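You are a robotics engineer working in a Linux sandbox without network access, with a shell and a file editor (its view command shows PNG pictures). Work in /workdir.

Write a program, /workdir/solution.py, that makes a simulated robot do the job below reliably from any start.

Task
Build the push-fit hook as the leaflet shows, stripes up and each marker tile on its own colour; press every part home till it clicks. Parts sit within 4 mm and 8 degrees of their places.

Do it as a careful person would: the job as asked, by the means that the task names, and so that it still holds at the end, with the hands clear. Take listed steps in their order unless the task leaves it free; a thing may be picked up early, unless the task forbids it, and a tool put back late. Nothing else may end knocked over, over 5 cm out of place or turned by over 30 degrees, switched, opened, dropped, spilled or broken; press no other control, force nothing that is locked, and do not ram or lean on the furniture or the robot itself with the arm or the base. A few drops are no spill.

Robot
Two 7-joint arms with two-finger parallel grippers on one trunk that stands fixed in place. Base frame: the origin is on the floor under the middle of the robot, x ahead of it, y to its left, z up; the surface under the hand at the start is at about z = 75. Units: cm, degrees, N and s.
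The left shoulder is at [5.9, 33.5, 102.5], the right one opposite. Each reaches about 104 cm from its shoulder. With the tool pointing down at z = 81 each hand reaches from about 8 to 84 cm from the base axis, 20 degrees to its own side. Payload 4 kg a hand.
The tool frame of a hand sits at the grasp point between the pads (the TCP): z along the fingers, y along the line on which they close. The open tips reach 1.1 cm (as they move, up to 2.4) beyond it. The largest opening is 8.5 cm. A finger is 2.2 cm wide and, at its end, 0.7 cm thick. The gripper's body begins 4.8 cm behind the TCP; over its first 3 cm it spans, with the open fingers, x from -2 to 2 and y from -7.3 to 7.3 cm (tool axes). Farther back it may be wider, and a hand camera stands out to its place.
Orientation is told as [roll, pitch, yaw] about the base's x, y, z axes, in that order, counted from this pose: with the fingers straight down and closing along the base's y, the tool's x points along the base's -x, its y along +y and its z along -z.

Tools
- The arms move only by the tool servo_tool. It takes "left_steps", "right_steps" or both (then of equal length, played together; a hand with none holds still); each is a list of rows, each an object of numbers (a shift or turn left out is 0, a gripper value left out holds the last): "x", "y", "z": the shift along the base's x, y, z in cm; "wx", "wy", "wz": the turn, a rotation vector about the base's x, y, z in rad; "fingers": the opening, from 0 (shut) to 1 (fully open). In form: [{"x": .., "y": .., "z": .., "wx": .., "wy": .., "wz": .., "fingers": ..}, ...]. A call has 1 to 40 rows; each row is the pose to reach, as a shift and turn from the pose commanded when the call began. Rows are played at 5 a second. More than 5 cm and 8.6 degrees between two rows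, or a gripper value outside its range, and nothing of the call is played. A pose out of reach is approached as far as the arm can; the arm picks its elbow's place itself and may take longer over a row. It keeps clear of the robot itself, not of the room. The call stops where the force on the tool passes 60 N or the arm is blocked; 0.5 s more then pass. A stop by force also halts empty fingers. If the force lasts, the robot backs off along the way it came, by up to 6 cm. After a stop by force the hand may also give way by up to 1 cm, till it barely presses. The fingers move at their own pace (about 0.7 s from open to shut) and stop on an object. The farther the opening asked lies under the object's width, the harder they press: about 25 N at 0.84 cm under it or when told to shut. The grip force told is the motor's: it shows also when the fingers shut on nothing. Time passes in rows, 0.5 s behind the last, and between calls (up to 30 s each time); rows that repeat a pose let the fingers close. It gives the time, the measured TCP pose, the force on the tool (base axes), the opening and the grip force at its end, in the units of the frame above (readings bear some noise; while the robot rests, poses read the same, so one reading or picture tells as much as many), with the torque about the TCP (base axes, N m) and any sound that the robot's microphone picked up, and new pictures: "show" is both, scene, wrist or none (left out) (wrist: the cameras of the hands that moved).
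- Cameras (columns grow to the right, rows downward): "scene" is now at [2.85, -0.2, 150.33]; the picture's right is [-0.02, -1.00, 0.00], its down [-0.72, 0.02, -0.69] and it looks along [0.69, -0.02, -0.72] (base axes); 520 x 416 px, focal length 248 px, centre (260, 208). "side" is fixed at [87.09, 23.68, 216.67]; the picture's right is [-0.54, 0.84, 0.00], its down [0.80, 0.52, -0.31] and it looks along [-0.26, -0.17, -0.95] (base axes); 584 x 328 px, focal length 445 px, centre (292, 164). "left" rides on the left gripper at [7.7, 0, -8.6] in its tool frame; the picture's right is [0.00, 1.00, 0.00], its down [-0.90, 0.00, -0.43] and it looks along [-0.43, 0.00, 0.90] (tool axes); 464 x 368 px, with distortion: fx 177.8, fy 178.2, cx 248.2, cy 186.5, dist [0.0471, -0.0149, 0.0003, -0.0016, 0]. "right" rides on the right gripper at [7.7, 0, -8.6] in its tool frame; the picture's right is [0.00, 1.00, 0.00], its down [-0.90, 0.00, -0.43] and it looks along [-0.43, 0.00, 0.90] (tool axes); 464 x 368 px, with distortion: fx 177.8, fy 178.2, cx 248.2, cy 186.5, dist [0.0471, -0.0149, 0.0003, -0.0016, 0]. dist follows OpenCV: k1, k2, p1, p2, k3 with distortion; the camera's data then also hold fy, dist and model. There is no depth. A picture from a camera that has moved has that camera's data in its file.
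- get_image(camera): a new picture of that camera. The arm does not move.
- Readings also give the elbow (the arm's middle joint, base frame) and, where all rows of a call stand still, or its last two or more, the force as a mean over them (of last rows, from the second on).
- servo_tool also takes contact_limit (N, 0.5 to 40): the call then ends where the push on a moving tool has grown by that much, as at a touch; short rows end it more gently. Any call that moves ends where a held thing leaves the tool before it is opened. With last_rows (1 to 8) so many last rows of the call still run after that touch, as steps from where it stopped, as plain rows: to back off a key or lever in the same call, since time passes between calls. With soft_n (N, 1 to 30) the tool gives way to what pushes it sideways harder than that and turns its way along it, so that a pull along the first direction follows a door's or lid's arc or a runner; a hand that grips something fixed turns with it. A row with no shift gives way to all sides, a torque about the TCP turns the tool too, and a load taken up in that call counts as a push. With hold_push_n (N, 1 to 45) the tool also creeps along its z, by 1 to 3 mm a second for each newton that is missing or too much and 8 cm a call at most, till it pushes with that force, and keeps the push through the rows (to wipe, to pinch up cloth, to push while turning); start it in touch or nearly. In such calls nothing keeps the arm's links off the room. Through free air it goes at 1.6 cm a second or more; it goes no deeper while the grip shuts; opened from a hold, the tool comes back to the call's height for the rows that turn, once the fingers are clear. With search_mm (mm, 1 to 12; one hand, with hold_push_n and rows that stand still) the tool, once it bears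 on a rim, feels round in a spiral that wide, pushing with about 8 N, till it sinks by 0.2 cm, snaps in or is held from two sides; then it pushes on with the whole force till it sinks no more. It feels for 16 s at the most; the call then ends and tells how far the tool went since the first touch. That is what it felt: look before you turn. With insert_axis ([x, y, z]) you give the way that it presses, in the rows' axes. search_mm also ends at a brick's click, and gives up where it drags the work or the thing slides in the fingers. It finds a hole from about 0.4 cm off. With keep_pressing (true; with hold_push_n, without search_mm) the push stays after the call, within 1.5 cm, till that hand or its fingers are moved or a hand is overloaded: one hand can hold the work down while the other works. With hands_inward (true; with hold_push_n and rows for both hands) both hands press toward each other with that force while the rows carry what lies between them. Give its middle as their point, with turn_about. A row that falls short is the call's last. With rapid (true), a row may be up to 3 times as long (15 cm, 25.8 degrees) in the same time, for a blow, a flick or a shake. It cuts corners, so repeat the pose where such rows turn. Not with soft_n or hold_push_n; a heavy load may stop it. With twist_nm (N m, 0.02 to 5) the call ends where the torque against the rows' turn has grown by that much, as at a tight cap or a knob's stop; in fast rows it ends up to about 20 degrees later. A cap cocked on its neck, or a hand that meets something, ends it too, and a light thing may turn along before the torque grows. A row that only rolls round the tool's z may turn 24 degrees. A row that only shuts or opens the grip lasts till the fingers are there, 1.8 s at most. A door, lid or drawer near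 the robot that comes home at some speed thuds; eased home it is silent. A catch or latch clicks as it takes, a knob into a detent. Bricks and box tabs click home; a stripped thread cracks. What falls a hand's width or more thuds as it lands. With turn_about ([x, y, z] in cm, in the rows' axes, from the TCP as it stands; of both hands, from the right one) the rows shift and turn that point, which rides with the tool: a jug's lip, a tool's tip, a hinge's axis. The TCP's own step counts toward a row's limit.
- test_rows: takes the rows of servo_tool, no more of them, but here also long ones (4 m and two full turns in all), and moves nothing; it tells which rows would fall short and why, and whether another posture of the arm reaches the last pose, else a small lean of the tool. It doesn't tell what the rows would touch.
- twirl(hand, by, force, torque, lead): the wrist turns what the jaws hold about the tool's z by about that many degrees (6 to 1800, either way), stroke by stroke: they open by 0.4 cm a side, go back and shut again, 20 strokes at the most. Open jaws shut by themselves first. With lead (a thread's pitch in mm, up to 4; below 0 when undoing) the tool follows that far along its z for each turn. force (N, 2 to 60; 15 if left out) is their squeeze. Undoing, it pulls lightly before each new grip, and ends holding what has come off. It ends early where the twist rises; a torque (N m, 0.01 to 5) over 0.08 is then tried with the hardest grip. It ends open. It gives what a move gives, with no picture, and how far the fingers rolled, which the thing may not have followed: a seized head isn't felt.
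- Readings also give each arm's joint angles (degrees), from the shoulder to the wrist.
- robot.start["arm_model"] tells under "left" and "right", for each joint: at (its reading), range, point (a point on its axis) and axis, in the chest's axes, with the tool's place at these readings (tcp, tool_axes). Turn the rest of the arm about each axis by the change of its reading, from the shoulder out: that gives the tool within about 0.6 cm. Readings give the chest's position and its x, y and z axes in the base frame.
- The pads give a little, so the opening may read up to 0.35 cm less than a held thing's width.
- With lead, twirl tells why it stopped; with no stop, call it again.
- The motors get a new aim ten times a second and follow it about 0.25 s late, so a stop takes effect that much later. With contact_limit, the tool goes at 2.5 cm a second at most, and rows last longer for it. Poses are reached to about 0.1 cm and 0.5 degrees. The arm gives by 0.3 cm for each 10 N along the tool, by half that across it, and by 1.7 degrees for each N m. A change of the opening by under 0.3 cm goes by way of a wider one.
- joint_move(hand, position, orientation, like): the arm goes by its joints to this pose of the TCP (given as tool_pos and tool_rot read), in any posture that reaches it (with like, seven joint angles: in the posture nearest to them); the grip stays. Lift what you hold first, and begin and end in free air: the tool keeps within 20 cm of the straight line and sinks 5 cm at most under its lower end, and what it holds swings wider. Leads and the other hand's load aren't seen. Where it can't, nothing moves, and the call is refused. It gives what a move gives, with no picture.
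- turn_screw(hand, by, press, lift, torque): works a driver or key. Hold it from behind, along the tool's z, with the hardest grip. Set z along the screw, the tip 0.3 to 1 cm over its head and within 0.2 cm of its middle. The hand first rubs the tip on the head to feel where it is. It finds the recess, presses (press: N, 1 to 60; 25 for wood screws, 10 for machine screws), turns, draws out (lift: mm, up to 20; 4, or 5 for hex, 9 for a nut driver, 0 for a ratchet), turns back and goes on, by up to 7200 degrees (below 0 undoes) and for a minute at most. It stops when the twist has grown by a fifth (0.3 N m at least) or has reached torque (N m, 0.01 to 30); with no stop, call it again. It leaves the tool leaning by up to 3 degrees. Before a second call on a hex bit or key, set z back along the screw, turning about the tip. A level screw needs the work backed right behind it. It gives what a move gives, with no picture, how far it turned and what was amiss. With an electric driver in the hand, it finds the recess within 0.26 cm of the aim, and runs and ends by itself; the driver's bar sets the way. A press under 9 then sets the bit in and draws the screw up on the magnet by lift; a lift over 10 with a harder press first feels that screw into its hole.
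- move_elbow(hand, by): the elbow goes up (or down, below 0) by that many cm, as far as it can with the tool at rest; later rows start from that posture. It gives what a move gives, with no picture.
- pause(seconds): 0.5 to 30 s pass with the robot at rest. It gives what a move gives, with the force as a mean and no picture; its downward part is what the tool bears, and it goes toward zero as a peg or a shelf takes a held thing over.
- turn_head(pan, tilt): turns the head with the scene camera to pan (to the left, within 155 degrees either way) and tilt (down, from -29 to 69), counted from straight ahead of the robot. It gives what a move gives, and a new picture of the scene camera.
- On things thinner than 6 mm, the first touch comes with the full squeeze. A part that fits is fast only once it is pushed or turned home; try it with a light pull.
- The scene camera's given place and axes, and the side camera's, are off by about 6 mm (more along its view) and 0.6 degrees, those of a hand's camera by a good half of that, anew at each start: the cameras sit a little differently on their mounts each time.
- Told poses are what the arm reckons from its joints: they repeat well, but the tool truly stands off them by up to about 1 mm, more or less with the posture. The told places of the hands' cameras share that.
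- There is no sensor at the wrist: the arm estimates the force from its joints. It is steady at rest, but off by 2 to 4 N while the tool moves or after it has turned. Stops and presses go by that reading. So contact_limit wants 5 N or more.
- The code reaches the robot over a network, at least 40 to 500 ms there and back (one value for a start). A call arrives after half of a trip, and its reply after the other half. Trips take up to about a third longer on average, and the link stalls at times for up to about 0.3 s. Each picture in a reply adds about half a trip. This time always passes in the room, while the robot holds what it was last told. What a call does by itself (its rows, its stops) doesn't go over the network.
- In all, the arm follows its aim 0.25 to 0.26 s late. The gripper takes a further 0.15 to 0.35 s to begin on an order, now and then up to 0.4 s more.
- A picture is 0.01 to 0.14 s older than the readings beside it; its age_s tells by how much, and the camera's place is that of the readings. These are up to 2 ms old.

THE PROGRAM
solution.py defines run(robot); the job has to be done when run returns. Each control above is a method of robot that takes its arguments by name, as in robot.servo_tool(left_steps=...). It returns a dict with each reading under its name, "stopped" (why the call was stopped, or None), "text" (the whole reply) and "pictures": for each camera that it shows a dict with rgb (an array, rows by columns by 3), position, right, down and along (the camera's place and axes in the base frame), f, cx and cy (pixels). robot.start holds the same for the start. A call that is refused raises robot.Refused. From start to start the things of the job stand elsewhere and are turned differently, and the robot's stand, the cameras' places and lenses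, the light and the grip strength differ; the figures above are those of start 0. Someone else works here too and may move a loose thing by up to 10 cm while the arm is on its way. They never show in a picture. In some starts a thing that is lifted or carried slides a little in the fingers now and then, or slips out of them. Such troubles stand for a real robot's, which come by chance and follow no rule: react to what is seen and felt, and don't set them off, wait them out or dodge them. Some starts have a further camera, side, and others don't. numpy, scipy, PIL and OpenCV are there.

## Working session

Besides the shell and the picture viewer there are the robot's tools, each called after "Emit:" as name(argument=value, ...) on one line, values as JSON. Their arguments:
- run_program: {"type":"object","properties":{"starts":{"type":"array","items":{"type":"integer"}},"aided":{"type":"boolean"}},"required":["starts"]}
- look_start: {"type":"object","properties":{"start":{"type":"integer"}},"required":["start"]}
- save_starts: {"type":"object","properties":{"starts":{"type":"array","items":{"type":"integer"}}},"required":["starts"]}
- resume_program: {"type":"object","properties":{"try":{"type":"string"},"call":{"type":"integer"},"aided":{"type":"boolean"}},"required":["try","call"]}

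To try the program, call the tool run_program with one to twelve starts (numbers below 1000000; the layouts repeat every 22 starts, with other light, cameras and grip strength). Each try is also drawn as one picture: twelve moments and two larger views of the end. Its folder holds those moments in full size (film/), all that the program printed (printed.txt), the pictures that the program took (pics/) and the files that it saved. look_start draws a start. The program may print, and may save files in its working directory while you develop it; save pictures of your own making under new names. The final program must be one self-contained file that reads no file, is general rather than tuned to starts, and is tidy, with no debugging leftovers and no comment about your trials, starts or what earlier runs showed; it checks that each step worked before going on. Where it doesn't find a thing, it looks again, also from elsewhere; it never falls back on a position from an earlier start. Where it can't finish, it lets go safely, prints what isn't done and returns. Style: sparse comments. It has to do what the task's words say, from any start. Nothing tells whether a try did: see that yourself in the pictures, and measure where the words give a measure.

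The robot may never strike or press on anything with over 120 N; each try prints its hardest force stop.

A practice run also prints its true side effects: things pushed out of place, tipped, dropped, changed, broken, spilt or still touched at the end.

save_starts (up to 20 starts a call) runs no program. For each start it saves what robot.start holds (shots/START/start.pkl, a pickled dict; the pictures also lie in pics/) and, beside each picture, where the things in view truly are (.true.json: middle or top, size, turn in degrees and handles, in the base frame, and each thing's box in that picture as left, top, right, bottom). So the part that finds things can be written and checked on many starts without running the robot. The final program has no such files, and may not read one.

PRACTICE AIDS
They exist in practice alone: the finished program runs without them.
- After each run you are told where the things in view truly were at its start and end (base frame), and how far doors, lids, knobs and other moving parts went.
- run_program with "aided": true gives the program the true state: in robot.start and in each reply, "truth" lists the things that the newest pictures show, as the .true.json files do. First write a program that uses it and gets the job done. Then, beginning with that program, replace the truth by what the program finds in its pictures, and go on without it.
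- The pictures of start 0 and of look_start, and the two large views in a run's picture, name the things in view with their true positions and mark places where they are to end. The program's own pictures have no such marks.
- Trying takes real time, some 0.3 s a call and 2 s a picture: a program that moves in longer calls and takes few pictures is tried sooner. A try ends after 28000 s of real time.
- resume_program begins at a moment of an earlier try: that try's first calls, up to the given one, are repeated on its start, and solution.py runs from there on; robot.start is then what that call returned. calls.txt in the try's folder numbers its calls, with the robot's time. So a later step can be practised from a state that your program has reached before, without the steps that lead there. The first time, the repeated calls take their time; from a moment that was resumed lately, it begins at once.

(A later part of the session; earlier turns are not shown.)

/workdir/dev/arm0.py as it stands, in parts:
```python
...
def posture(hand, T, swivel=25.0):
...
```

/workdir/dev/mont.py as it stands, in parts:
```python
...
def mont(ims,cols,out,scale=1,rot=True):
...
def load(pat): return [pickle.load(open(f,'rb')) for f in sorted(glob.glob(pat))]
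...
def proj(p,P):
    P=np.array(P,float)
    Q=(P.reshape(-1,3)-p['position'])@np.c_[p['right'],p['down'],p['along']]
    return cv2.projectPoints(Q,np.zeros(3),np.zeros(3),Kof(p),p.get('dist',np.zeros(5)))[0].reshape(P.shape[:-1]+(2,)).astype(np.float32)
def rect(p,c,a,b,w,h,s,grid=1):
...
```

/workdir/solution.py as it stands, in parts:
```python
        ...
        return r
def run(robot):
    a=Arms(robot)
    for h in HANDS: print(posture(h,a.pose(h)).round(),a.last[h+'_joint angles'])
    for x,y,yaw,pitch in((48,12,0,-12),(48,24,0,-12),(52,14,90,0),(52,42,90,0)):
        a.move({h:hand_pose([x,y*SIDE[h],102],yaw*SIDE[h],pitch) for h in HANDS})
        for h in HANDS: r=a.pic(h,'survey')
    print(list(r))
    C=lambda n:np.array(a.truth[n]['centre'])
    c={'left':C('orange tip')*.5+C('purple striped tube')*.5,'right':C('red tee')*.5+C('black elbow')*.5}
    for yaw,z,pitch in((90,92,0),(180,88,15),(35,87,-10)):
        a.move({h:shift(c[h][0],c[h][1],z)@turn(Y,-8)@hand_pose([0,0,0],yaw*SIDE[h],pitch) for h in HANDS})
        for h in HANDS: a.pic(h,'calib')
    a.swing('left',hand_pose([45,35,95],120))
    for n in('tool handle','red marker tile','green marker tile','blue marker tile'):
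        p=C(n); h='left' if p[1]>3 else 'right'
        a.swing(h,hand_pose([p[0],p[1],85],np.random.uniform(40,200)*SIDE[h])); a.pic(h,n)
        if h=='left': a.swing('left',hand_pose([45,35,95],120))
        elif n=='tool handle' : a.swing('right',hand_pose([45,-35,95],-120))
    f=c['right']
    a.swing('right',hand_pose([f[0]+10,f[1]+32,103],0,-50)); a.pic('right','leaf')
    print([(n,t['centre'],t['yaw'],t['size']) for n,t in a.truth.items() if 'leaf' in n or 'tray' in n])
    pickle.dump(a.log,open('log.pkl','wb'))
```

Emit:
run_program(starts=[3,15], aided=true)

```text
start 3: the program ran to its end; ended at 68 s after 33 calls; force stops 0; side effects: none; picture: runs/006_start3/film.png
truly, at the start (base frame, cm): tool handle middle [48.4, 4.9, 76.4], turned 35.0 degrees; orange striped tube middle [63.2, 31.0, 76.8], turned -109.0 degrees; red tee middle [63.0, -35.4, 77.5], turned -90.0 degrees; purple striped tube middle [62.1, 24.6, 76.8], turned -109.0 degrees; green elbow middle [63.1, -47.5, 77.5], turned -90.0 degrees; teal striped tube middle [61.0, 18.3, 76.8], turned -109.0 degrees; blue tee middle [53.5, -35.4, 77.5], turned -90.0 degrees; black elbow middle [53.6, -47.5, 76.8], turned -90.0 degrees; yellow striped tube middle [49.6, 22.1, 76.8], turned -109.0 degrees; orange tip middle [51.2, 28.3, 76.8], turned -109.0 degrees; grey end cap middle [52.2, 34.8, 76.8], turned -109.0 degrees; red marker tile middle [48.7, -26.5, 76.2], turned 71.0 degrees; green marker tile middle [41.0, -15.4, 76.2], turned -25.0 degrees; blue marker tile middle [43.3, -54.5, 76.0], turned -20.0 degrees; tube tray middle [56.9, 26.4, 75.6], turned -109.0 degrees; fittings tray middle [56.0, -42.0, 75.9], turned -90.0 degrees
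truly, at the end (base frame, cm): tool handle middle [48.4, 4.9, 76.4], turned 35.0 degrees; orange striped tube middle [63.2, 31.0, 76.8], turned -109.0 degrees; red tee middle [63.0, -35.4, 77.5], turned -90.0 degrees; purple striped tube middle [62.1, 24.6, 76.8], turned -109.0 degrees; green elbow middle [63.1, -47.5, 77.5], turned -90.0 degrees; teal striped tube middle [61.0, 18.3, 76.8], turned -109.0 degrees; blue tee middle [53.5, -35.4, 77.5], turned -90.0 degrees; black elbow middle [53.6, -47.5, 76.8], turned -90.0 degrees; yellow striped tube middle [49.6, 22.1, 76.8], turned -109.0 degrees; orange tip middle [51.2, 28.3, 76.8], turned -109.0 degrees; grey end cap middle [52.2, 34.8, 76.8], turned -109.0 degrees; red marker tile middle [48.7, -26.5, 76.2], turned 71.0 degrees; green marker tile middle [41.0, -15.4, 76.2], turned -25.0 degrees; blue marker tile middle [43.3, -54.5, 76.0], turned -20.0 degrees; push-fit hook leaflet middle [80.4, -14.6, 88.3], turned -92.0 degrees; tube tray middle [56.9, 26.4, 75.6], turned -109.0 degrees
truly, parts that move: table scale tare button slides from 0 (shut) to 2 (open) mm: -0 at the start, -0 to -0 on the way, -0 at the end
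[-11.  28. -47.  77.  20.  83. 145.] [-5.9, 27.1, -37.9, 76.6, 16.4, 81.7, 148.7]
[-18.  26. -51.  82.  20.  81. 147.] [-23.3, 31.9, -63.3, 80.8, 28.3, 84.2, 140.9]
['stopped', 'text', 'taken', 'truth', 'pictures']
jm left 5.7s dq 63.0 [-43.  26. -57. 105.  24.  63.  37.] [ 2.  1.  3. -1. -0. -0.  2.] [0.04 0.25] None
jm left 3.5s dq 54.0 [ 12.  43. -37.  90.  29.  57.  45.] [ 0.  1.  1. -1.  0. -0.  0.] [0.05 0.22] None
jm left 4.4s dq 56.0 [-43.  26. -57. 105.  24.  63.  37.] [ 2.  1.  3. -1. -0. -1.  1.] [0.04 0.25] None
jm right 8.0s dq 138.0 [-19.  37. -42. 106.  32.  50. -26.] [ 2.  0.  4. -1. -2. -1.  2.] [0.03 0.27] None
jm right 6.7s dq 94.0 [ -5.  34. -46. 113.  33.  47.  71.] [ 0.  1.  0. -1.  1.  0. -0.] [0.03 0.32] None
jm right 4.6s dq 53.0 [-58.  37. -42. 106.  32.  50.  20.] [ 0.  1.  1. -1. -0. -0.  1.] [0.05 0.17] None
jm right 5.3s dq 66.0 [  2.  33. -45.  96.  86.  47.  87.] [-1.  2. -1. -1.  1.  1.  0.] [0.06 0.14] None
[('tube tray', [56.9, 26.4, 75.6], -109.0, [21.0, 24.0, 1.3]), ('fittings tray', [56.0, -42.0, 75.9], -90.0, [21.0, 24.0, 1.8]), ('push-fit hook leaflet', [80.4, -14.6, 88.3], -92.0, [42.0, 19.3, 26.5])]

start 15: the program ran to its end; ended at 56 s after 33 calls; force stops 0; side effects: none; picture: runs/006_start15/film.png
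truly, at the start (base frame, cm): tool handle middle [57.2, -2.4, 76.4], turned -73.0 degrees; orange striped tube middle [71.2, 30.3, 76.8], turned -86.0 degrees; red tee middle [73.0, -40.4, 77.5], turned -90.0 degrees; purple striped tube middle [72.7, 24.0, 76.8], turned -86.0 degrees; green elbow middle [73.1, -52.5, 77.5], turned -90.0 degrees; teal striped tube middle [74.2, 17.6, 76.8], turned -86.0 degrees; blue tee middle [63.5, -40.4, 77.5], turned -90.0 degrees; black elbow middle [63.6, -52.5, 76.8], turned -90.0 degrees; yellow striped tube middle [62.2, 16.7, 76.8], turned -86.0 degrees; orange tip middle [61.2, 23.1, 76.8], turned -86.0 degrees; grey end cap middle [59.6, 29.4, 76.8], turned -86.0 degrees; red marker tile middle [49.4, -45.3, 76.2], turned 165.0 degrees; green marker tile middle [62.1, -60.2, 76.4], turned 178.0 degrees; blue marker tile middle [52.4, -23.8, 76.2], turned -150.0 degrees; fittings tray middle [66.0, -47.0, 75.9], turned -90.0 degrees; tube tray middle [67.2, 23.5, 75.6], turned -86.0 degrees
truly, at the end (base frame, cm): tool handle middle [57.2, -2.4, 76.4], turned -73.0 degrees; orange striped tube middle [71.2, 30.3, 76.8], turned -86.0 degrees; red tee middle [73.0, -40.4, 77.5], turned -90.0 degrees; purple striped tube middle [72.7, 24.0, 76.8], turned -86.0 degrees; green elbow middle [73.1, -52.5, 77.5], turned -90.0 degrees; teal striped tube middle [74.2, 17.6, 76.8], turned -86.0 degrees; blue tee middle [63.5, -40.4, 77.5], turned -90.0 degrees; black elbow middle [63.6, -52.5, 76.8], turned -90.0 degrees; yellow striped tube middle [62.2, 16.7, 76.8], turned -86.0 degrees; orange tip middle [61.2, 23.1, 76.8], turned -86.0 degrees; grey end cap middle [59.6, 29.4, 76.8], turned -86.0 degrees; red marker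 tile middle [49.4, -45.3, 76.2], turned 165.0 degrees; green marker tile middle [62.1, -60.2, 76.4], turned 178.0 degrees; blue marker tile middle [52.4, -23.8, 76.2], turned -150.0 degrees; push-fit hook leaflet middle [92.7, -17.6, 88.3], turned -91.0 degrees; tube tray middle [67.2, 23.5, 75.6], turned -86.0 degrees
truly, parts that move: table scale tare button slides from 0 (shut) to 2 (open) mm: -0 at the start, -0 to -0 on the way, -0 at the end
[-14.  23. -58.  88.  19.  80. 134.] [-6.4, 20.5, -45.1, 87.0, 14.7, 78.6, 140.2]
[-33.  24. -58.  94.  21.  74. 151.] [-39.9, 39.4, -83.2, 92.0, 39.3, 84.1, 133.9]
['stopped', 'text', 'taken', 'truth', 'pictures']
jm left 4.4s dq 68.0 [-43.  26. -57. 105.  24.  63.  37.] [ 2.  0.  3. -1. -0. -1.  2.] [0.06 0.37] None
jm right 8.0s dq 143.0 [ 16.  52. -31.  68.  27.  67. -25.] [-1.  1. -1. -0.  2. -0. -1.] [0.02 0.23] None
jm right 4.1s dq 63.0 [-43.  26. -57. 105.  24.  63.  37.] [ 2.  1.  3. -1. -0. -1.  1.] [0.03 0.25] None
jm right 4.6s dq 77.0 [-42.  38. -41. 102.  31.  52. 116.] [ 0.  2. -0. -1.  1.  1. -0.] [0.07 0.27] None
jm right 3.8s dq 58.0 [-38.  55. -30.  61.  26.  70.  57.] [ 1.  0.  3. -1. -2. -1.  2.] [0.04 0.11] None
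jm right 4.2s dq 69.0 [-13.  40. -39.  97.  30.  54. -10.] [ 2.  0.  3. -1. -2. -1.  2.] [0.07 0.17] None
jm right 6.6s dq 112.0 [ -1.  39. -38.  82.  79.  39. 104.] [-1.  2. -1. -1.  1.  1.  0.] [0.08 0.22] None
[('fittings tray', [66.0, -47.0, 75.9], -90.0, [21.0, 24.0, 1.8]), ('tube tray', [67.2, 23.5, 75.6], -86.0, [21.0, 24.0, 1.3]), ('push-fit hook leaflet', [92.7, -17.6, 88.3], -91.0, [42.0, 19.3, 26.5])]
```

```bash
cd /workdir; ls runs
```

```text
003_start0
004_start0
005_start0
006_start15
006_start3
```

```bash
cd /workdir
python3 - <<'EOF'
s=open('solution.py').read()
s=s.replace("def run(robot):","def run(robot):\n    import sys; sys.stdout=open('out.txt','w',buffering=1)")
open('solution.py','w').write(s)
import sys; sys.path.insert(0,'dev')
from mont import *
A=pickle.load(open('runs/006_start3/log.pkl','rb')); B=pickle.load(open('runs/006_start15/log.pkl','rb'))
mont([A[i]['pic']['rgb'] for i in (0,1,4,7,8,9,12,17)]+[B[i]['pic']['rgb'] for i in (10,11,16,18)],4,'tmp/a.png',0.9)
EOF
```

```text
(no output)
```

View /workdir/tmp/a.png

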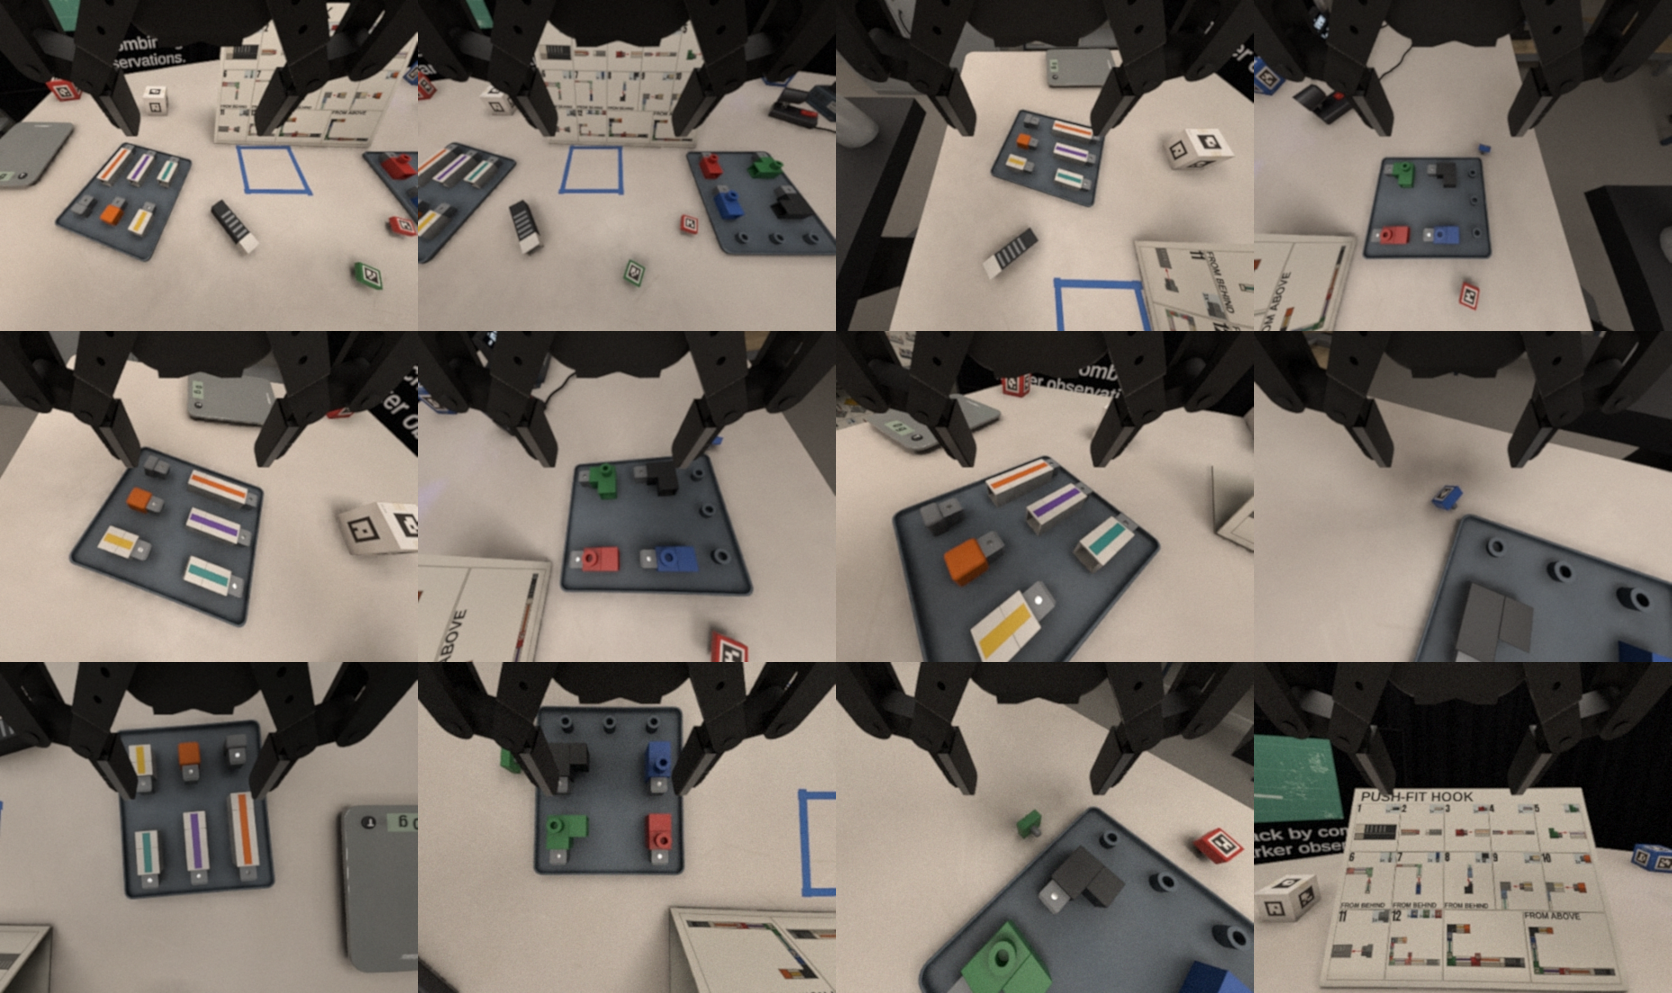

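Emit:
run_program(starts=[1,4,5,9,11,12,14,17,21], aided=true)

```text
start 1: the program ran to its end; ended at 65 s after 33 calls; force stops 0; side effects: none; picture: runs/007_start1/film.png
truly, at the start (base frame, cm): tool handle middle [47.6, -10.0, 76.4], turned 123.0 degrees; orange striped tube middle [71.2, 40.4, 76.8], turned -88.0 degrees; red tee middle [73.0, -30.4, 77.5], turned -90.0 degrees; purple striped tube middle [72.4, 34.1, 76.8], turned -88.0 degrees; green elbow middle [73.1, -42.5, 77.5], turned -90.0 degrees; teal striped tube middle [73.6, 27.7, 76.8], turned -88.0 degrees; blue tee middle [63.5, -30.4, 77.5], turned -90.0 degrees; black elbow middle [63.6, -42.5, 76.8], turned -90.0 degrees; yellow striped tube middle [61.5, 27.4, 76.8], turned -88.0 degrees; orange tip middle [60.9, 33.8, 76.8], turned -88.0 degrees; grey end cap middle [59.6, 40.1, 76.8], turned -88.0 degrees; red marker tile middle [59.0, -54.3, 76.2], turned -155.0 degrees; green marker tile middle [60.2, -23.7, 76.2], turned -131.0 degrees; blue marker tile middle [50.7, -53.6, 76.2], turned 103.0 degrees
truly, at the end (base frame, cm): tool handle middle [47.6, -10.0, 76.4], turned 123.0 degrees; orange striped tube middle [71.2, 40.4, 76.8], turned -88.0 degrees; red tee middle [73.0, -30.4, 77.5], turned -90.0 degrees; purple striped tube middle [72.4, 34.1, 76.8], turned -88.0 degrees; green elbow middle [73.1, -42.5, 77.5], turned -90.0 degrees; teal striped tube middle [73.6, 27.7, 76.8], turned -88.0 degrees; blue tee middle [63.5, -30.4, 77.5], turned -90.0 degrees; black elbow middle [63.6, -42.5, 76.8], turned -90.0 degrees; yellow striped tube middle [61.5, 27.4, 76.8], turned -88.0 degrees; orange tip middle [60.9, 33.8, 76.8], turned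 -88.0 degrees; grey end cap middle [59.6, 40.1, 76.8], turned -88.0 degrees; red marker tile middle [59.0, -54.3, 76.2], turned -155.0 degrees; green marker tile middle [60.2, -23.7, 76.2], turned -131.0 degrees; blue marker tile middle [50.7, -53.6, 76.2], turned 103.0 degrees; push-fit hook leaflet middle [92.5, -8.3, 88.3], turned -85.0 degrees; tube tray middle [66.9, 33.9, 75.6], turned -88.0 degrees

start 4: the program ran to its end; ended at 63 s after 34 calls; force stops 0; side effects: none; picture: runs/007_start4/film.png
truly, at the start (base frame, cm): tool handle middle [68.3, -6.9, 76.4], turned -80.0 degrees; orange striped tube middle [77.4, 51.6, 76.8], turned -101.0 degrees; red tee middle [78.0, -20.4, 77.5], turned -90.0 degrees; purple striped tube middle [77.2, 45.1, 76.8], turned -101.0 degrees; green elbow middle [78.1, -32.5, 77.5], turned -90.0 degrees; teal striped tube middle [76.9, 38.7, 76.8], turned -101.0 degrees; blue tee middle [68.5, -20.4, 77.5], turned -90.0 degrees; black elbow middle [68.6, -32.5, 76.8], turned -90.0 degrees; yellow striped tube middle [65.1, 40.9, 76.8], turned -101.0 degrees; orange tip middle [65.8, 47.3, 76.8], turned -101.0 degrees; grey end cap middle [65.9, 53.8, 76.8], turned -101.0 degrees; red marker tile middle [62.8, 12.2, 76.2], turned -58.0 degrees; green marker tile middle [49.9, -5.1, 76.2], turned -32.0 degrees; blue marker tile middle [58.2, -41.2, 76.2], turned 103.0 degrees; fittings tray middle [71.0, -27.0, 75.9], turned -90.0 degrees; tube tray middle [71.7, 46.2, 75.6], turned -101.0 degrees
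truly, at the end (base frame, cm): tool handle middle [68.3, -6.9, 76.4], turned -80.0 degrees; orange striped tube middle [77.4, 51.6, 76.8], turned -101.0 degrees; red tee middle [78.0, -20.4, 77.5], turned -90.0 degrees; purple striped tube middle [77.2, 45.1, 76.8], turned -101.0 degrees; green elbow middle [78.1, -32.5, 77.5], turned -90.0 degrees; teal striped tube middle [76.9, 38.7, 76.8], turned -101.0 degrees; blue tee middle [68.5, -20.4, 77.5], turned -90.0 degrees; black elbow middle [68.6, -32.5, 76.8], turned -90.0 degrees; yellow striped tube middle [65.1, 40.9, 76.8], turned -101.0 degrees; orange tip middle [65.8, 47.3, 76.8], turned -101.0 degrees; grey end cap middle [65.9, 53.8, 76.8], turned -101.0 degrees; red marker tile middle [62.8, 12.2, 76.2], turned -58.0 degrees; green marker tile middle [49.9, -5.1, 76.2], turned -32.0 degrees; blue marker tile middle [58.2, -41.2, 76.2], turned 103.0 degrees; push-fit hook leaflet middle [99.2, 1.0, 88.3], turned -78.0 degrees; tube tray middle [71.7, 46.2, 75.6], turned -101.0 degrees

start 5: the program ran to its end; ended at 57 s after 33 calls; force stops 0; side effects: none; picture: runs/007_start5/film.png
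truly, at the start (base frame, cm): tool handle middle [44.5, 2.9, 76.4], turned -78.0 degrees; orange striped tube middle [67.3, 41.5, 76.8], turned -93.0 degrees; red tee middle [68.0, -30.4, 77.5], turned -90.0 degrees; purple striped tube middle [67.9, 35.1, 76.8], turned -93.0 degrees; green elbow middle [68.1, -42.5, 77.5], turned -90.0 degrees; teal striped tube middle [68.6, 28.6, 76.8], turned -93.0 degrees; blue tee middle [58.5, -30.4, 77.5], turned -90.0 degrees; black elbow middle [58.6, -42.5, 76.8], turned -90.0 degrees; yellow striped tube middle [56.6, 29.2, 76.8], turned -93.0 degrees; orange tip middle [56.4, 35.7, 76.8], turned -93.0 degrees; grey end cap middle [55.6, 42.1, 76.8], turned -93.0 degrees; red marker tile middle [57.6, -24.2, 76.0], turned 166.0 degrees; green marker tile middle [56.2, -53.7, 76.2], turned -67.0 degrees; blue marker tile middle [44.0, -43.9, 76.2], turned -41.0 degrees; fittings tray middle [61.0, -37.0, 75.9], turned -90.0 degrees; tube tray middle [62.4, 35.4, 75.6], turned -93.0 degrees
truly, at the end (base frame, cm): tool handle middle [44.5, 2.9, 76.4], turned -78.0 degrees; orange striped tube middle [67.3, 41.5, 76.8], turned -93.0 degrees; red tee middle [68.0, -30.4, 77.5], turned -90.0 degrees; purple striped tube middle [67.9, 35.1, 76.8], turned -93.0 degrees; green elbow middle [68.1, -42.5, 77.5], turned -90.0 degrees; teal striped tube middle [68.6, 28.6, 76.8], turned -93.0 degrees; blue tee middle [58.5, -30.4, 77.5], turned -90.0 degrees; black elbow middle [58.6, -42.5, 76.8], turned -90.0 degrees; yellow striped tube middle [56.6, 29.2, 76.8], turned -93.0 degrees; orange tip middle [56.4, 35.7, 76.8], turned -93.0 degrees; grey end cap middle [55.6, 42.1, 76.8], turned -93.0 degrees; red marker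 tile middle [57.6, -24.2, 76.0], turned 166.0 degrees; green marker tile middle [56.2, -53.7, 76.2], turned -67.0 degrees; blue marker tile middle [44.0, -43.9, 76.2], turned -41.0 degrees; tube tray middle [62.4, 35.4, 75.6], turned -93.0 degrees; push-fit hook leaflet middle [90.5, 1.3, 88.3], turned -78.0 degrees
truly, parts that move: table scale tare button slides from 0 (shut) to 2 (open) mm: -0 at the start, -0 to -0 on the way, -0 at the end

start 9: the program ran to its end; ended at 42 s after 33 calls; force stops 0; side effects: none; picture: runs/007_start9/film.png
truly, at the start (base frame, cm): tool handle middle [58.9, -0.3, 76.4], turned 124.0 degrees; orange striped tube middle [71.3, 40.7, 76.8], turned -96.0 degrees; red tee middle [73.0, -30.4, 77.5], turned -90.0 degrees; purple striped tube middle [71.7, 34.2, 76.8], turned -96.0 degrees; green elbow middle [73.1, -42.5, 77.5], turned -90.0 degrees; teal striped tube middle [72.0, 27.7, 76.8], turned -96.0 degrees; blue tee middle [63.5, -30.4, 77.5], turned -90.0 degrees; black elbow middle [63.6, -42.5, 76.8], turned -90.0 degrees; yellow striped tube middle [60.0, 29.0, 76.8], turned -96.0 degrees; orange tip middle [60.2, 35.4, 76.8], turned -96.0 degrees; grey end cap middle [59.7, 41.9, 76.8], turned -96.0 degrees; red marker tile middle [54.7, -43.5, 76.6], turned -76.0 degrees; green marker tile middle [55.7, -16.0, 76.2], turned -145.0 degrees; blue marker tile middle [49.9, -29.7, 76.2], turned -31.0 degrees; tube tray middle [66.1, 34.8, 75.6], turned -96.0 degrees
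truly, at the end (base frame, cm): tool handle middle [58.9, -0.3, 76.4], turned 124.0 degrees; orange striped tube middle [71.3, 40.7, 76.8], turned -96.0 degrees; red tee middle [73.0, -30.4, 77.5], turned -90.0 degrees; purple striped tube middle [71.7, 34.2, 76.8], turned -96.0 degrees; green elbow middle [73.1, -42.5, 77.5], turned -90.0 degrees; teal striped tube middle [72.0, 27.7, 76.8], turned -96.0 degrees; blue tee middle [63.5, -30.4, 77.5], turned -90.0 degrees; black elbow middle [63.6, -42.5, 76.8], turned -90.0 degrees; yellow striped tube middle [60.0, 29.0, 76.8], turned -96.0 degrees; orange tip middle [60.2, 35.4, 76.8], turned -96.0 degrees; grey end cap middle [59.7, 41.9, 76.8], turned -96.0 degrees; red marker tile middle [54.7, -43.5, 76.6], turned -76.0 degrees; green marker tile middle [55.7, -16.0, 76.2], turned -145.0 degrees; blue marker tile middle [49.9, -29.7, 76.2], turned -31.0 degrees; push-fit hook leaflet middle [91.7, -2.4, 88.3], turned -103.0 degrees; tube tray middle [66.1, 34.8, 75.6], turned -96.0 degrees

start 11: the program ran to its end; ended at 51 s after 33 calls; force stops 0; side effects: none; picture: runs/007_start11/film.png
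truly, at the start (base frame, cm): tool handle middle [49.9, 7.7, 76.4], turned 52.0 degrees; orange striped tube middle [70.0, 40.9, 76.8], turned -87.0 degrees; red tee middle [73.0, -30.4, 77.5], turned -90.0 degrees; purple striped tube middle [71.4, 34.6, 76.8], turned -87.0 degrees; green elbow middle [73.1, -42.5, 77.5], turned -90.0 degrees; teal striped tube middle [72.7, 28.3, 76.8], turned -87.0 degrees; blue tee middle [63.5, -30.4, 77.5], turned -90.0 degrees; black elbow middle [63.6, -42.5, 76.8], turned -90.0 degrees; yellow striped tube middle [60.7, 27.6, 76.8], turned -87.0 degrees; orange tip middle [59.8, 33.9, 76.8], turned -87.0 degrees; grey end cap middle [58.4, 40.3, 76.8], turned -87.0 degrees; red marker tile middle [47.8, -6.9, 76.2], turned 136.0 degrees; green marker tile middle [46.9, -14.9, 76.2], turned 12.0 degrees; blue marker tile middle [51.8, -25.7, 76.0], turned 174.0 degrees; tube tray middle [65.8, 34.3, 75.6], turned -87.0 degrees; fittings tray middle [66.0, -37.0, 75.9], turned -90.0 degrees
truly, at the end (base frame, cm): tool handle middle [49.9, 7.7, 76.4], turned 52.0 degrees; orange striped tube middle [70.0, 40.9, 76.8], turned -87.0 degrees; red tee middle [73.0, -30.4, 77.5], turned -90.0 degrees; purple striped tube middle [71.4, 34.6, 76.8], turned -87.0 degrees; green elbow middle [73.1, -42.5, 77.5], turned -90.0 degrees; teal striped tube middle [72.7, 28.3, 76.8], turned -87.0 degrees; blue tee middle [63.5, -30.4, 77.5], turned -90.0 degrees; black elbow middle [63.6, -42.5, 76.8], turned -90.0 degrees; yellow striped tube middle [60.7, 27.6, 76.8], turned -87.0 degrees; orange tip middle [59.8, 33.9, 76.8], turned -87.0 degrees; grey end cap middle [58.4, 40.3, 76.8], turned -87.0 degrees; red marker tile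 middle [47.8, -6.9, 76.2], turned 136.0 degrees; green marker tile middle [46.9, -14.9, 76.2], turned 12.0 degrees; blue marker tile middle [51.8, -25.7, 76.0], turned 174.0 degrees; push-fit hook leaflet middle [96.8, -10.0, 88.3], turned -102.0 degrees; tube tray middle [65.8, 34.3, 75.6], turned -87.0 degrees

start 12: the program ran to its end; ended at 57 s after 33 calls; force stops 0; side effects: none; picture: runs/007_start12/film.png
truly, at the start (base frame, cm): tool handle middle [63.5, 8.8, 76.4], turned -135.0 degrees; orange striped tube middle [76.6, 50.2, 76.8], turned -92.0 degrees; red tee middle [78.0, -20.4, 77.5], turned -90.0 degrees; purple striped tube middle [77.3, 43.8, 76.8], turned -92.0 degrees; green elbow middle [78.1, -32.5, 77.5], turned -90.0 degrees; teal striped tube middle [78.1, 37.3, 76.8], turned -92.0 degrees; blue tee middle [68.5, -20.4, 77.5], turned -90.0 degrees; black elbow middle [68.6, -32.5, 76.8], turned -90.0 degrees; yellow striped tube middle [66.0, 37.8, 76.8], turned -92.0 degrees; orange tip middle [65.8, 44.2, 76.8], turned -92.0 degrees; grey end cap middle [64.9, 50.7, 76.8], turned -92.0 degrees; red marker tile middle [55.4, -13.5, 76.2], turned 129.0 degrees; green marker tile middle [54.0, -22.2, 76.2], turned -169.0 degrees; blue marker tile middle [68.7, -9.7, 76.2], turned 150.0 degrees; fittings tray middle [71.0, -27.0, 75.9], turned -90.0 degrees; tube tray middle [71.8, 44.0, 75.6], turned -92.0 degrees
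truly, at the end (base frame, cm): tool handle middle [63.5, 8.8, 76.4], turned -135.0 degrees; orange striped tube middle [76.6, 50.2, 76.8], turned -92.0 degrees; red tee middle [78.0, -20.4, 77.5], turned -90.0 degrees; purple striped tube middle [77.3, 43.8, 76.8], turned -92.0 degrees; green elbow middle [78.1, -32.5, 77.5], turned -90.0 degrees; teal striped tube middle [78.1, 37.3, 76.8], turned -92.0 degrees; blue tee middle [68.5, -20.4, 77.5], turned -90.0 degrees; black elbow middle [68.6, -32.5, 76.8], turned -90.0 degrees; yellow striped tube middle [66.0, 37.8, 76.8], turned -92.0 degrees; orange tip middle [65.8, 44.2, 76.8], turned -92.0 degrees; grey end cap middle [64.9, 50.7, 76.8], turned -92.0 degrees; red marker tile middle [55.4, -13.5, 76.2], turned 129.0 degrees; green marker tile middle [54.0, -22.2, 76.2], turned -169.0 degrees; blue marker tile middle [68.7, -9.7, 76.2], turned 150.0 degrees; push-fit hook leaflet middle [101.2, 10.3, 88.3], turned -102.0 degrees; tube tray middle [71.8, 44.0, 75.6], turned -92.0 degrees

start 14: the program ran to its end; ended at 56 s after 33 calls; force stops 0; side effects: none; picture: runs/007_start14/film.png
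truly, at the start (base frame, cm): tool handle middle [65.4, -8.7, 76.4], turned -106.0 degrees; orange striped tube middle [77.7, 40.6, 76.8], turned -103.0 degrees; red tee middle [78.1, -29.7, 77.5], turned -88.0 degrees; purple striped tube middle [77.2, 34.2, 76.8], turned -103.0 degrees; green elbow middle [78.6, -41.8, 77.5], turned -88.0 degrees; teal striped tube middle [76.8, 27.7, 76.8], turned -103.0 degrees; blue tee middle [68.6, -30.0, 77.5], turned -88.0 degrees; black elbow middle [69.1, -42.1, 76.8], turned -88.0 degrees; yellow striped tube middle [65.0, 30.4, 76.8], turned -103.0 degrees; orange tip middle [66.0, 36.7, 76.8], turned -103.0 degrees; grey end cap middle [66.3, 43.2, 76.8], turned -103.0 degrees; red marker tile middle [55.4, -41.9, 76.2], turned 116.0 degrees; green marker tile middle [56.8, -34.8, 76.0], turned -177.0 degrees; blue marker tile middle [59.7, -20.0, 76.2], turned 168.0 degrees; fittings tray middle [71.3, -36.5, 75.9], turned -88.0 degrees; tube tray middle [71.8, 35.4, 75.6], turned -103.0 degrees
truly, at the end (base frame, cm): tool handle middle [65.4, -8.7, 76.4], turned -106.0 degrees; orange striped tube middle [77.7, 40.6, 76.8], turned -103.0 degrees; red tee middle [78.1, -29.7, 77.5], turned -88.0 degrees; purple striped tube middle [77.2, 34.2, 76.8], turned -103.0 degrees; green elbow middle [78.6, -41.8, 77.5], turned -88.0 degrees; teal striped tube middle [76.8, 27.7, 76.8], turned -103.0 degrees; blue tee middle [68.6, -30.0, 77.5], turned -88.0 degrees; black elbow middle [69.1, -42.1, 76.8], turned -88.0 degrees; yellow striped tube middle [65.0, 30.4, 76.8], turned -103.0 degrees; orange tip middle [66.0, 36.7, 76.8], turned -103.0 degrees; grey end cap middle [66.3, 43.2, 76.8], turned -103.0 degrees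; red marker tile middle [55.4, -41.9, 76.2], turned 116.0 degrees; green marker tile middle [56.8, -34.8, 76.0], turned -177.0 degrees; blue marker tile middle [59.7, -20.0, 76.2], turned 168.0 degrees; push-fit hook leaflet middle [99.8, -3.5, 88.3], turned -97.0 degrees; tube tray middle [71.8, 35.4, 75.6], turned -103.0 degrees

start 17: the program ran to its end; ended at 63 s after 33 calls; force stops 0; side effects: none; picture: runs/007_start17/film.png
truly, at the start (base frame, cm): tool handle middle [37.9, -37.0, 76.4], turned -95.0 degrees; orange striped tube middle [61.2, 34.3, 76.8], turned -95.0 degrees; red tee middle [63.0, -35.4, 77.5], turned -90.0 degrees; purple striped tube middle [61.7, 27.9, 76.8], turned -95.0 degrees; green elbow middle [63.1, -47.5, 77.5], turned -90.0 degrees; teal striped tube middle [62.2, 21.4, 76.8], turned -95.0 degrees; blue tee middle [53.5, -35.4, 77.5], turned -90.0 degrees; black elbow middle [53.6, -47.5, 76.8], turned -90.0 degrees; yellow striped tube middle [50.2, 22.4, 76.8], turned -95.0 degrees; orange tip middle [50.2, 28.8, 76.8], turned -95.0 degrees; grey end cap middle [49.6, 35.3, 76.8], turned -95.0 degrees; red marker tile middle [40.4, -8.9, 76.2], turned -123.0 degrees; green marker tile middle [52.4, -17.0, 76.2], turned 135.0 degrees; blue marker tile middle [41.1, -51.5, 76.2], turned 75.0 degrees; fittings tray middle [56.0, -42.0, 75.9], turned -90.0 degrees; tube tray middle [56.2, 28.3, 75.6], turned -95.0 degrees
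truly, at the end (base frame, cm): tool handle middle [37.9, -37.0, 76.4], turned -95.0 degrees; orange striped tube middle [61.2, 34.3, 76.8], turned -95.0 degrees; red tee middle [63.0, -35.4, 77.5], turned -90.0 degrees; purple striped tube middle [61.7, 27.9, 76.8], turned -95.0 degrees; green elbow middle [63.1, -47.5, 77.5], turned -90.0 degrees; teal striped tube middle [62.2, 21.4, 76.8], turned -95.0 degrees; blue tee middle [53.5, -35.4, 77.5], turned -90.0 degrees; black elbow middle [53.6, -47.5, 76.8], turned -90.0 degrees; yellow striped tube middle [50.2, 22.4, 76.8], turned -95.0 degrees; orange tip middle [50.2, 28.8, 76.8], turned -95.0 degrees; grey end cap middle [49.6, 35.3, 76.8], turned -95.0 degrees; red marker tile middle [40.4, -8.9, 76.2], turned -123.0 degrees; green marker tile middle [52.4, -17.0, 76.2], turned 135.0 degrees; blue marker tile middle [41.1, -51.5, 76.2], turned 75.0 degrees; push-fit hook leaflet middle [80.4, -8.9, 88.3], turned -91.0 degrees; tube tray middle [56.2, 28.3, 75.6], turned -95.0 degrees
truly, parts that move: table scale tare button slides from 0 (shut) to 2 (open) mm: -0 at the start, -0 to -0 on the way, -0 at the end

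start 21: the program ran to its end; ended at 82 s after 33 calls; force stops 0; side effects: none; picture: runs/007_start21/film.png
truly, at the start (base frame, cm): tool handle middle [58.9, -33.1, 76.4], turned 180.0 degrees; orange striped tube middle [66.8, 33.6, 76.8], turned -88.0 degrees; red tee middle [68.0, -40.4, 77.5], turned -90.0 degrees; purple striped tube middle [68.0, 27.2, 76.8], turned -88.0 degrees; green elbow middle [68.1, -52.5, 77.5], turned -90.0 degrees; teal striped tube middle [69.2, 20.9, 76.8], turned -88.0 degrees; blue tee middle [58.5, -40.4, 77.5], turned -90.0 degrees; black elbow middle [58.6, -52.5, 76.8], turned -90.0 degrees; yellow striped tube middle [57.1, 20.5, 76.8], turned -88.0 degrees; orange tip middle [56.4, 26.9, 76.8], turned -88.0 degrees; grey end cap middle [55.1, 33.2, 76.8], turned -88.0 degrees; red marker tile middle [45.0, -18.7, 76.2], turned -84.0 degrees; green marker tile middle [46.9, -60.5, 76.2], turned 5.0 degrees; blue marker tile middle [40.1, -32.6, 76.2], turned 118.0 degrees; fittings tray middle [61.0, -47.0, 75.9], turned -90.0 degrees; push-fit hook leaflet middle [84.9, -9.0, 88.3], turned -99.0 degrees
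truly, at the end (base frame, cm): tool handle middle [58.9, -33.1, 76.4], turned 180.0 degrees; orange striped tube middle [66.8, 33.6, 76.8], turned -88.0 degrees; red tee middle [68.0, -40.4, 77.5], turned -90.0 degrees; purple striped tube middle [68.0, 27.2, 76.8], turned -88.0 degrees; green elbow middle [68.1, -52.5, 77.5], turned -90.0 degrees; teal striped tube middle [69.2, 20.9, 76.8], turned -88.0 degrees; blue tee middle [58.5, -40.4, 77.5], turned -90.0 degrees; black elbow middle [58.6, -52.5, 76.8], turned -90.0 degrees; yellow striped tube middle [57.1, 20.5, 76.8], turned -88.0 degrees; orange tip middle [56.4, 26.9, 76.8], turned -88.0 degrees; grey end cap middle [55.1, 33.2, 76.8], turned -88.0 degrees; red marker tile middle [45.0, -18.7, 76.2], turned -84.0 degrees; green marker tile middle [46.9, -60.5, 76.2], turned 5.0 degrees; blue marker tile middle [40.1, -32.6, 76.2], turned 118.0 degrees; push-fit hook leaflet middle [84.9, -9.0, 88.3], turned -99.0 degrees; tube tray middle [62.4, 27.0, 75.6], turned -88.0 degrees
truly, parts that move: table scale tare button slides from 0 (shut) to 2 (open) mm: -0 at the start, -0 to -0 on the way, -0 at the end
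```

```bash
cd /workdir; grep -h -e '!!' -e refused -e leaflet runs/007*/out.txt | sed 's/.*push-fit hook leaflet//' | cut -c1-200; python3 - <<'EOF'
import sys; sys.path.insert(0,'dev')
from mont import *
I=[];J=[]
for f in sorted(glob.glob('runs/00[67]*/log.pkl')):
    A=pickle.load(open(f,'rb'))
    I.append(A[18]['pic']['rgb'][:240,40:420])
for k in (15,16,17):
  for f in sorted(glob.glob('runs/00[67]*/log.pkl')):
    l=pickle.load(open(f,'rb'))[k]; t=l['truth'][l['tag']]; a=np.radians(t['yaw'])
    J.append(rect(l['pic'],np.array(t['centre'])+[0,0,1.2],[np.cos(a),np.sin(a),0],[np.sin(a),-np.cos(a),0],2.5,2.5,28,0))
mont(I,4,'tmp/a.png',0.95); mont(J,11,'tmp/b.png',1,rot=False)
EOF
```

```text
', [92.5, -8.3, 88.3], -85.0, [42.0, 19.3, 26.5])]
', [96.8, -10.0, 88.3], -102.0, [42.0, 19.3, 26.5])]
', [101.2, 10.3, 88.3], -102.0, [42.0, 19.3, 26.5])]
', [99.8, -3.5, 88.3], -97.0, [42.0, 19.3, 26.5])]
', [80.4, -8.9, 88.3], -91.0, [42.0, 19.3, 26.5])]
', [84.9, -9.0, 88.3], -99.0, [42.0, 19.3, 26.5]), ('tube tray', [62.4, 27.0, 75.6], -88.0, [21.0, 24.0, 1.3])]
', [99.2, 1.0, 88.3], -78.0, [42.0, 19.3, 26.5])]
', [90.5, 1.3, 88.3], -78.0, [42.0, 19.3, 26.5])]
', [91.7, -2.4, 88.3], -103.0, [42.0, 19.3, 26.5])]
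```

View /workdir/tmp/a.png

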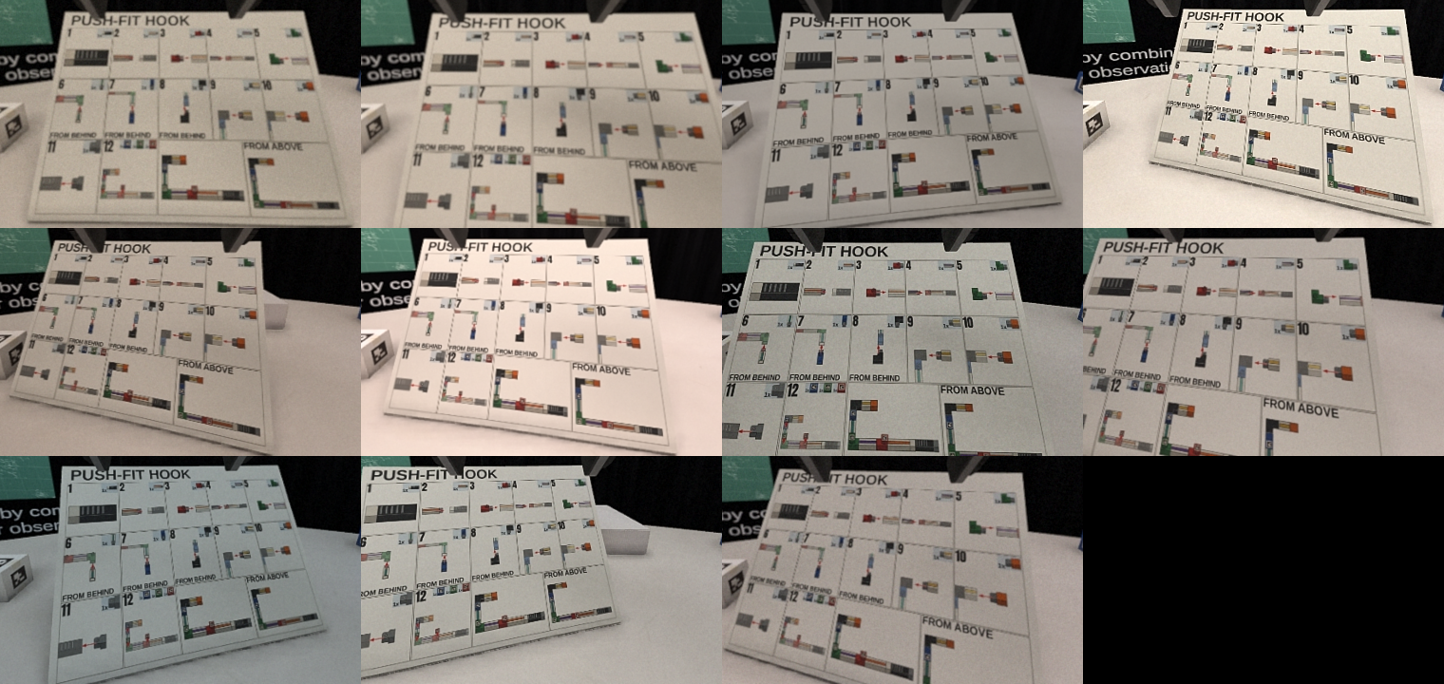

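View /workdir/tmp/b.png

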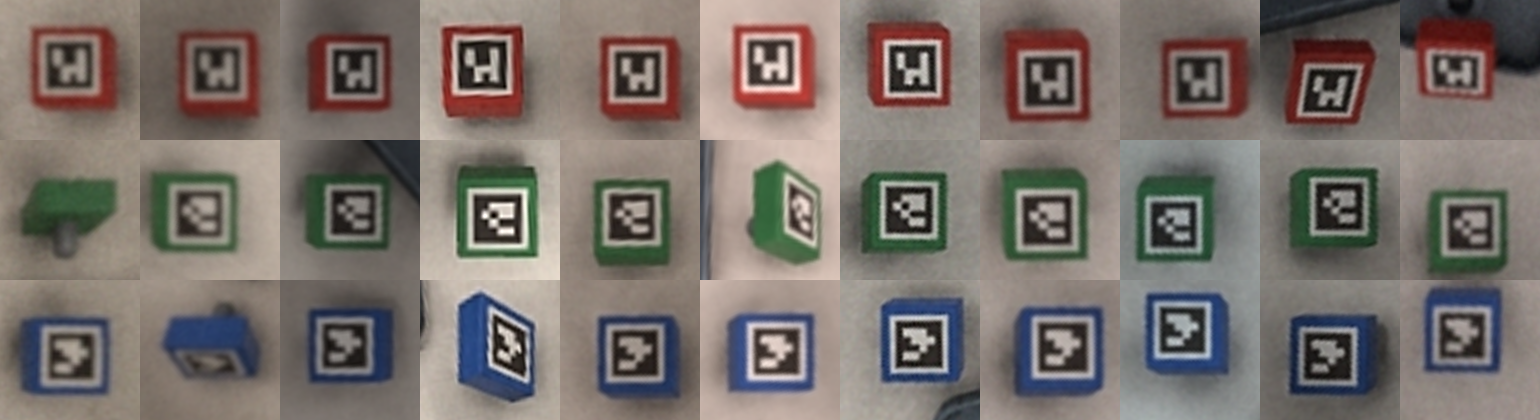

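```bash
cd /workdir; python3 - <<'EOF'
import sys; sys.path.insert(0,'dev')
from mont import *
A=pickle.load(open('runs/007_start11/log.pkl','rb')); B=pickle.load(open('runs/007_start17/log.pkl','rb'))
codes={}
for k,n in zip((15,16,17),('red','green','blue')):
    l=B[k]; t=l['truth'][l['tag']]; a=np.radians(t['yaw'])
    J=rect(l['pic'],np.array(t['centre'])+[0,0,1.2],[np.cos(a),np.sin(a),0],[np.sin(a),-np.cos(a),0],2.5,2.5,40,0).min(2).astype(np.float32)
    T=np.zeros((10,10),np.float32)-1; T[1:9,1:9]=1; T[2:8,2:8]=-1; T[3:7,3:7]=0
    r=cv2.matchTemplate(J,np.kron(T,np.ones((11,11),np.float32)),cv2.TM_CCOEFF_NORMED); y,x=np.unravel_index(r.argmax(),r.shape)
    c=J[y+38:y+77:11,x+38:x+77:11]; codes[n]=(c>(c.min()+c.max())/2).astype(int); print(n,r.max(),codes[n].tolist())
L=load('runs/004_start0/p*leaf.pkl')
def lrect(p,y0,z0,w=.7,s=130):
    u,v=np.meshgrid(np.arange(-w,w,1/s),np.arange(-w,w,1/s)); y=y0-u; z=z0-v*0.862
    m=proj(p,np.dstack([75.06-0.028*y+0.587*(z-75),y,z])); return cv2.remap(p['rgb'],m[...,0],m[...,1],cv2.INTER_LANCZOS4)
for n,(u,v) in dict(blue=(83,120),green=(86,318),red=(351,314)).items():
  for i in (0,1,2):
    J=lrect(L[i]['pic'],-16-(u/70-3.2),78.5-(v/70-3.2)*.862).min(2).astype(np.float32); o=[]
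    for k in range(4):
        T=np.zeros((10,10),np.float32); T[1:9,1:9]=1; T[2:8,2:8]=0; T[3:7,3:7]=np.rot90(codes[n],k)
        o.append(max(cv2.matchTemplate(J,cv2.GaussianBlur(cv2.resize(np.kron(T,np.ones((20,20),np.float32)),(w,h),interpolation=cv2.INTER_AREA),(0,0),3),cv2.TM_CCOEFF_NORMED).max() for w in (92,96,100) for h in (92,96,100)))
    print(n,np.round(o,2))
EOF
```

```text
red 0.7233535 [[1, 0, 0, 1], [1, 0, 0, 1], [0, 1, 1, 1], [0, 1, 0, 1]]
green 0.72093856 [[0, 1, 1, 1], [1, 0, 1, 1], [0, 1, 0, 0], [0, 0, 1, 1]]
blue 0.735878 [[1, 1, 1, 0], [0, 1, 1, 1], [0, 0, 1, 0], [1, 1, 0, 0]]
blue [0.7  0.77 0.94 0.74]
blue [0.69 0.75 0.95 0.73]
blue [0.7  0.74 0.94 0.74]
green [0.73 0.69 0.72 0.91]
green [0.74 0.7  0.73 0.91]
green [0.77 0.72 0.77 0.94]
red [0.76 0.72 0.76 0.95]
red [0.76 0.71 0.75 0.94]
red [0.75 0.71 0.76 0.93]
```

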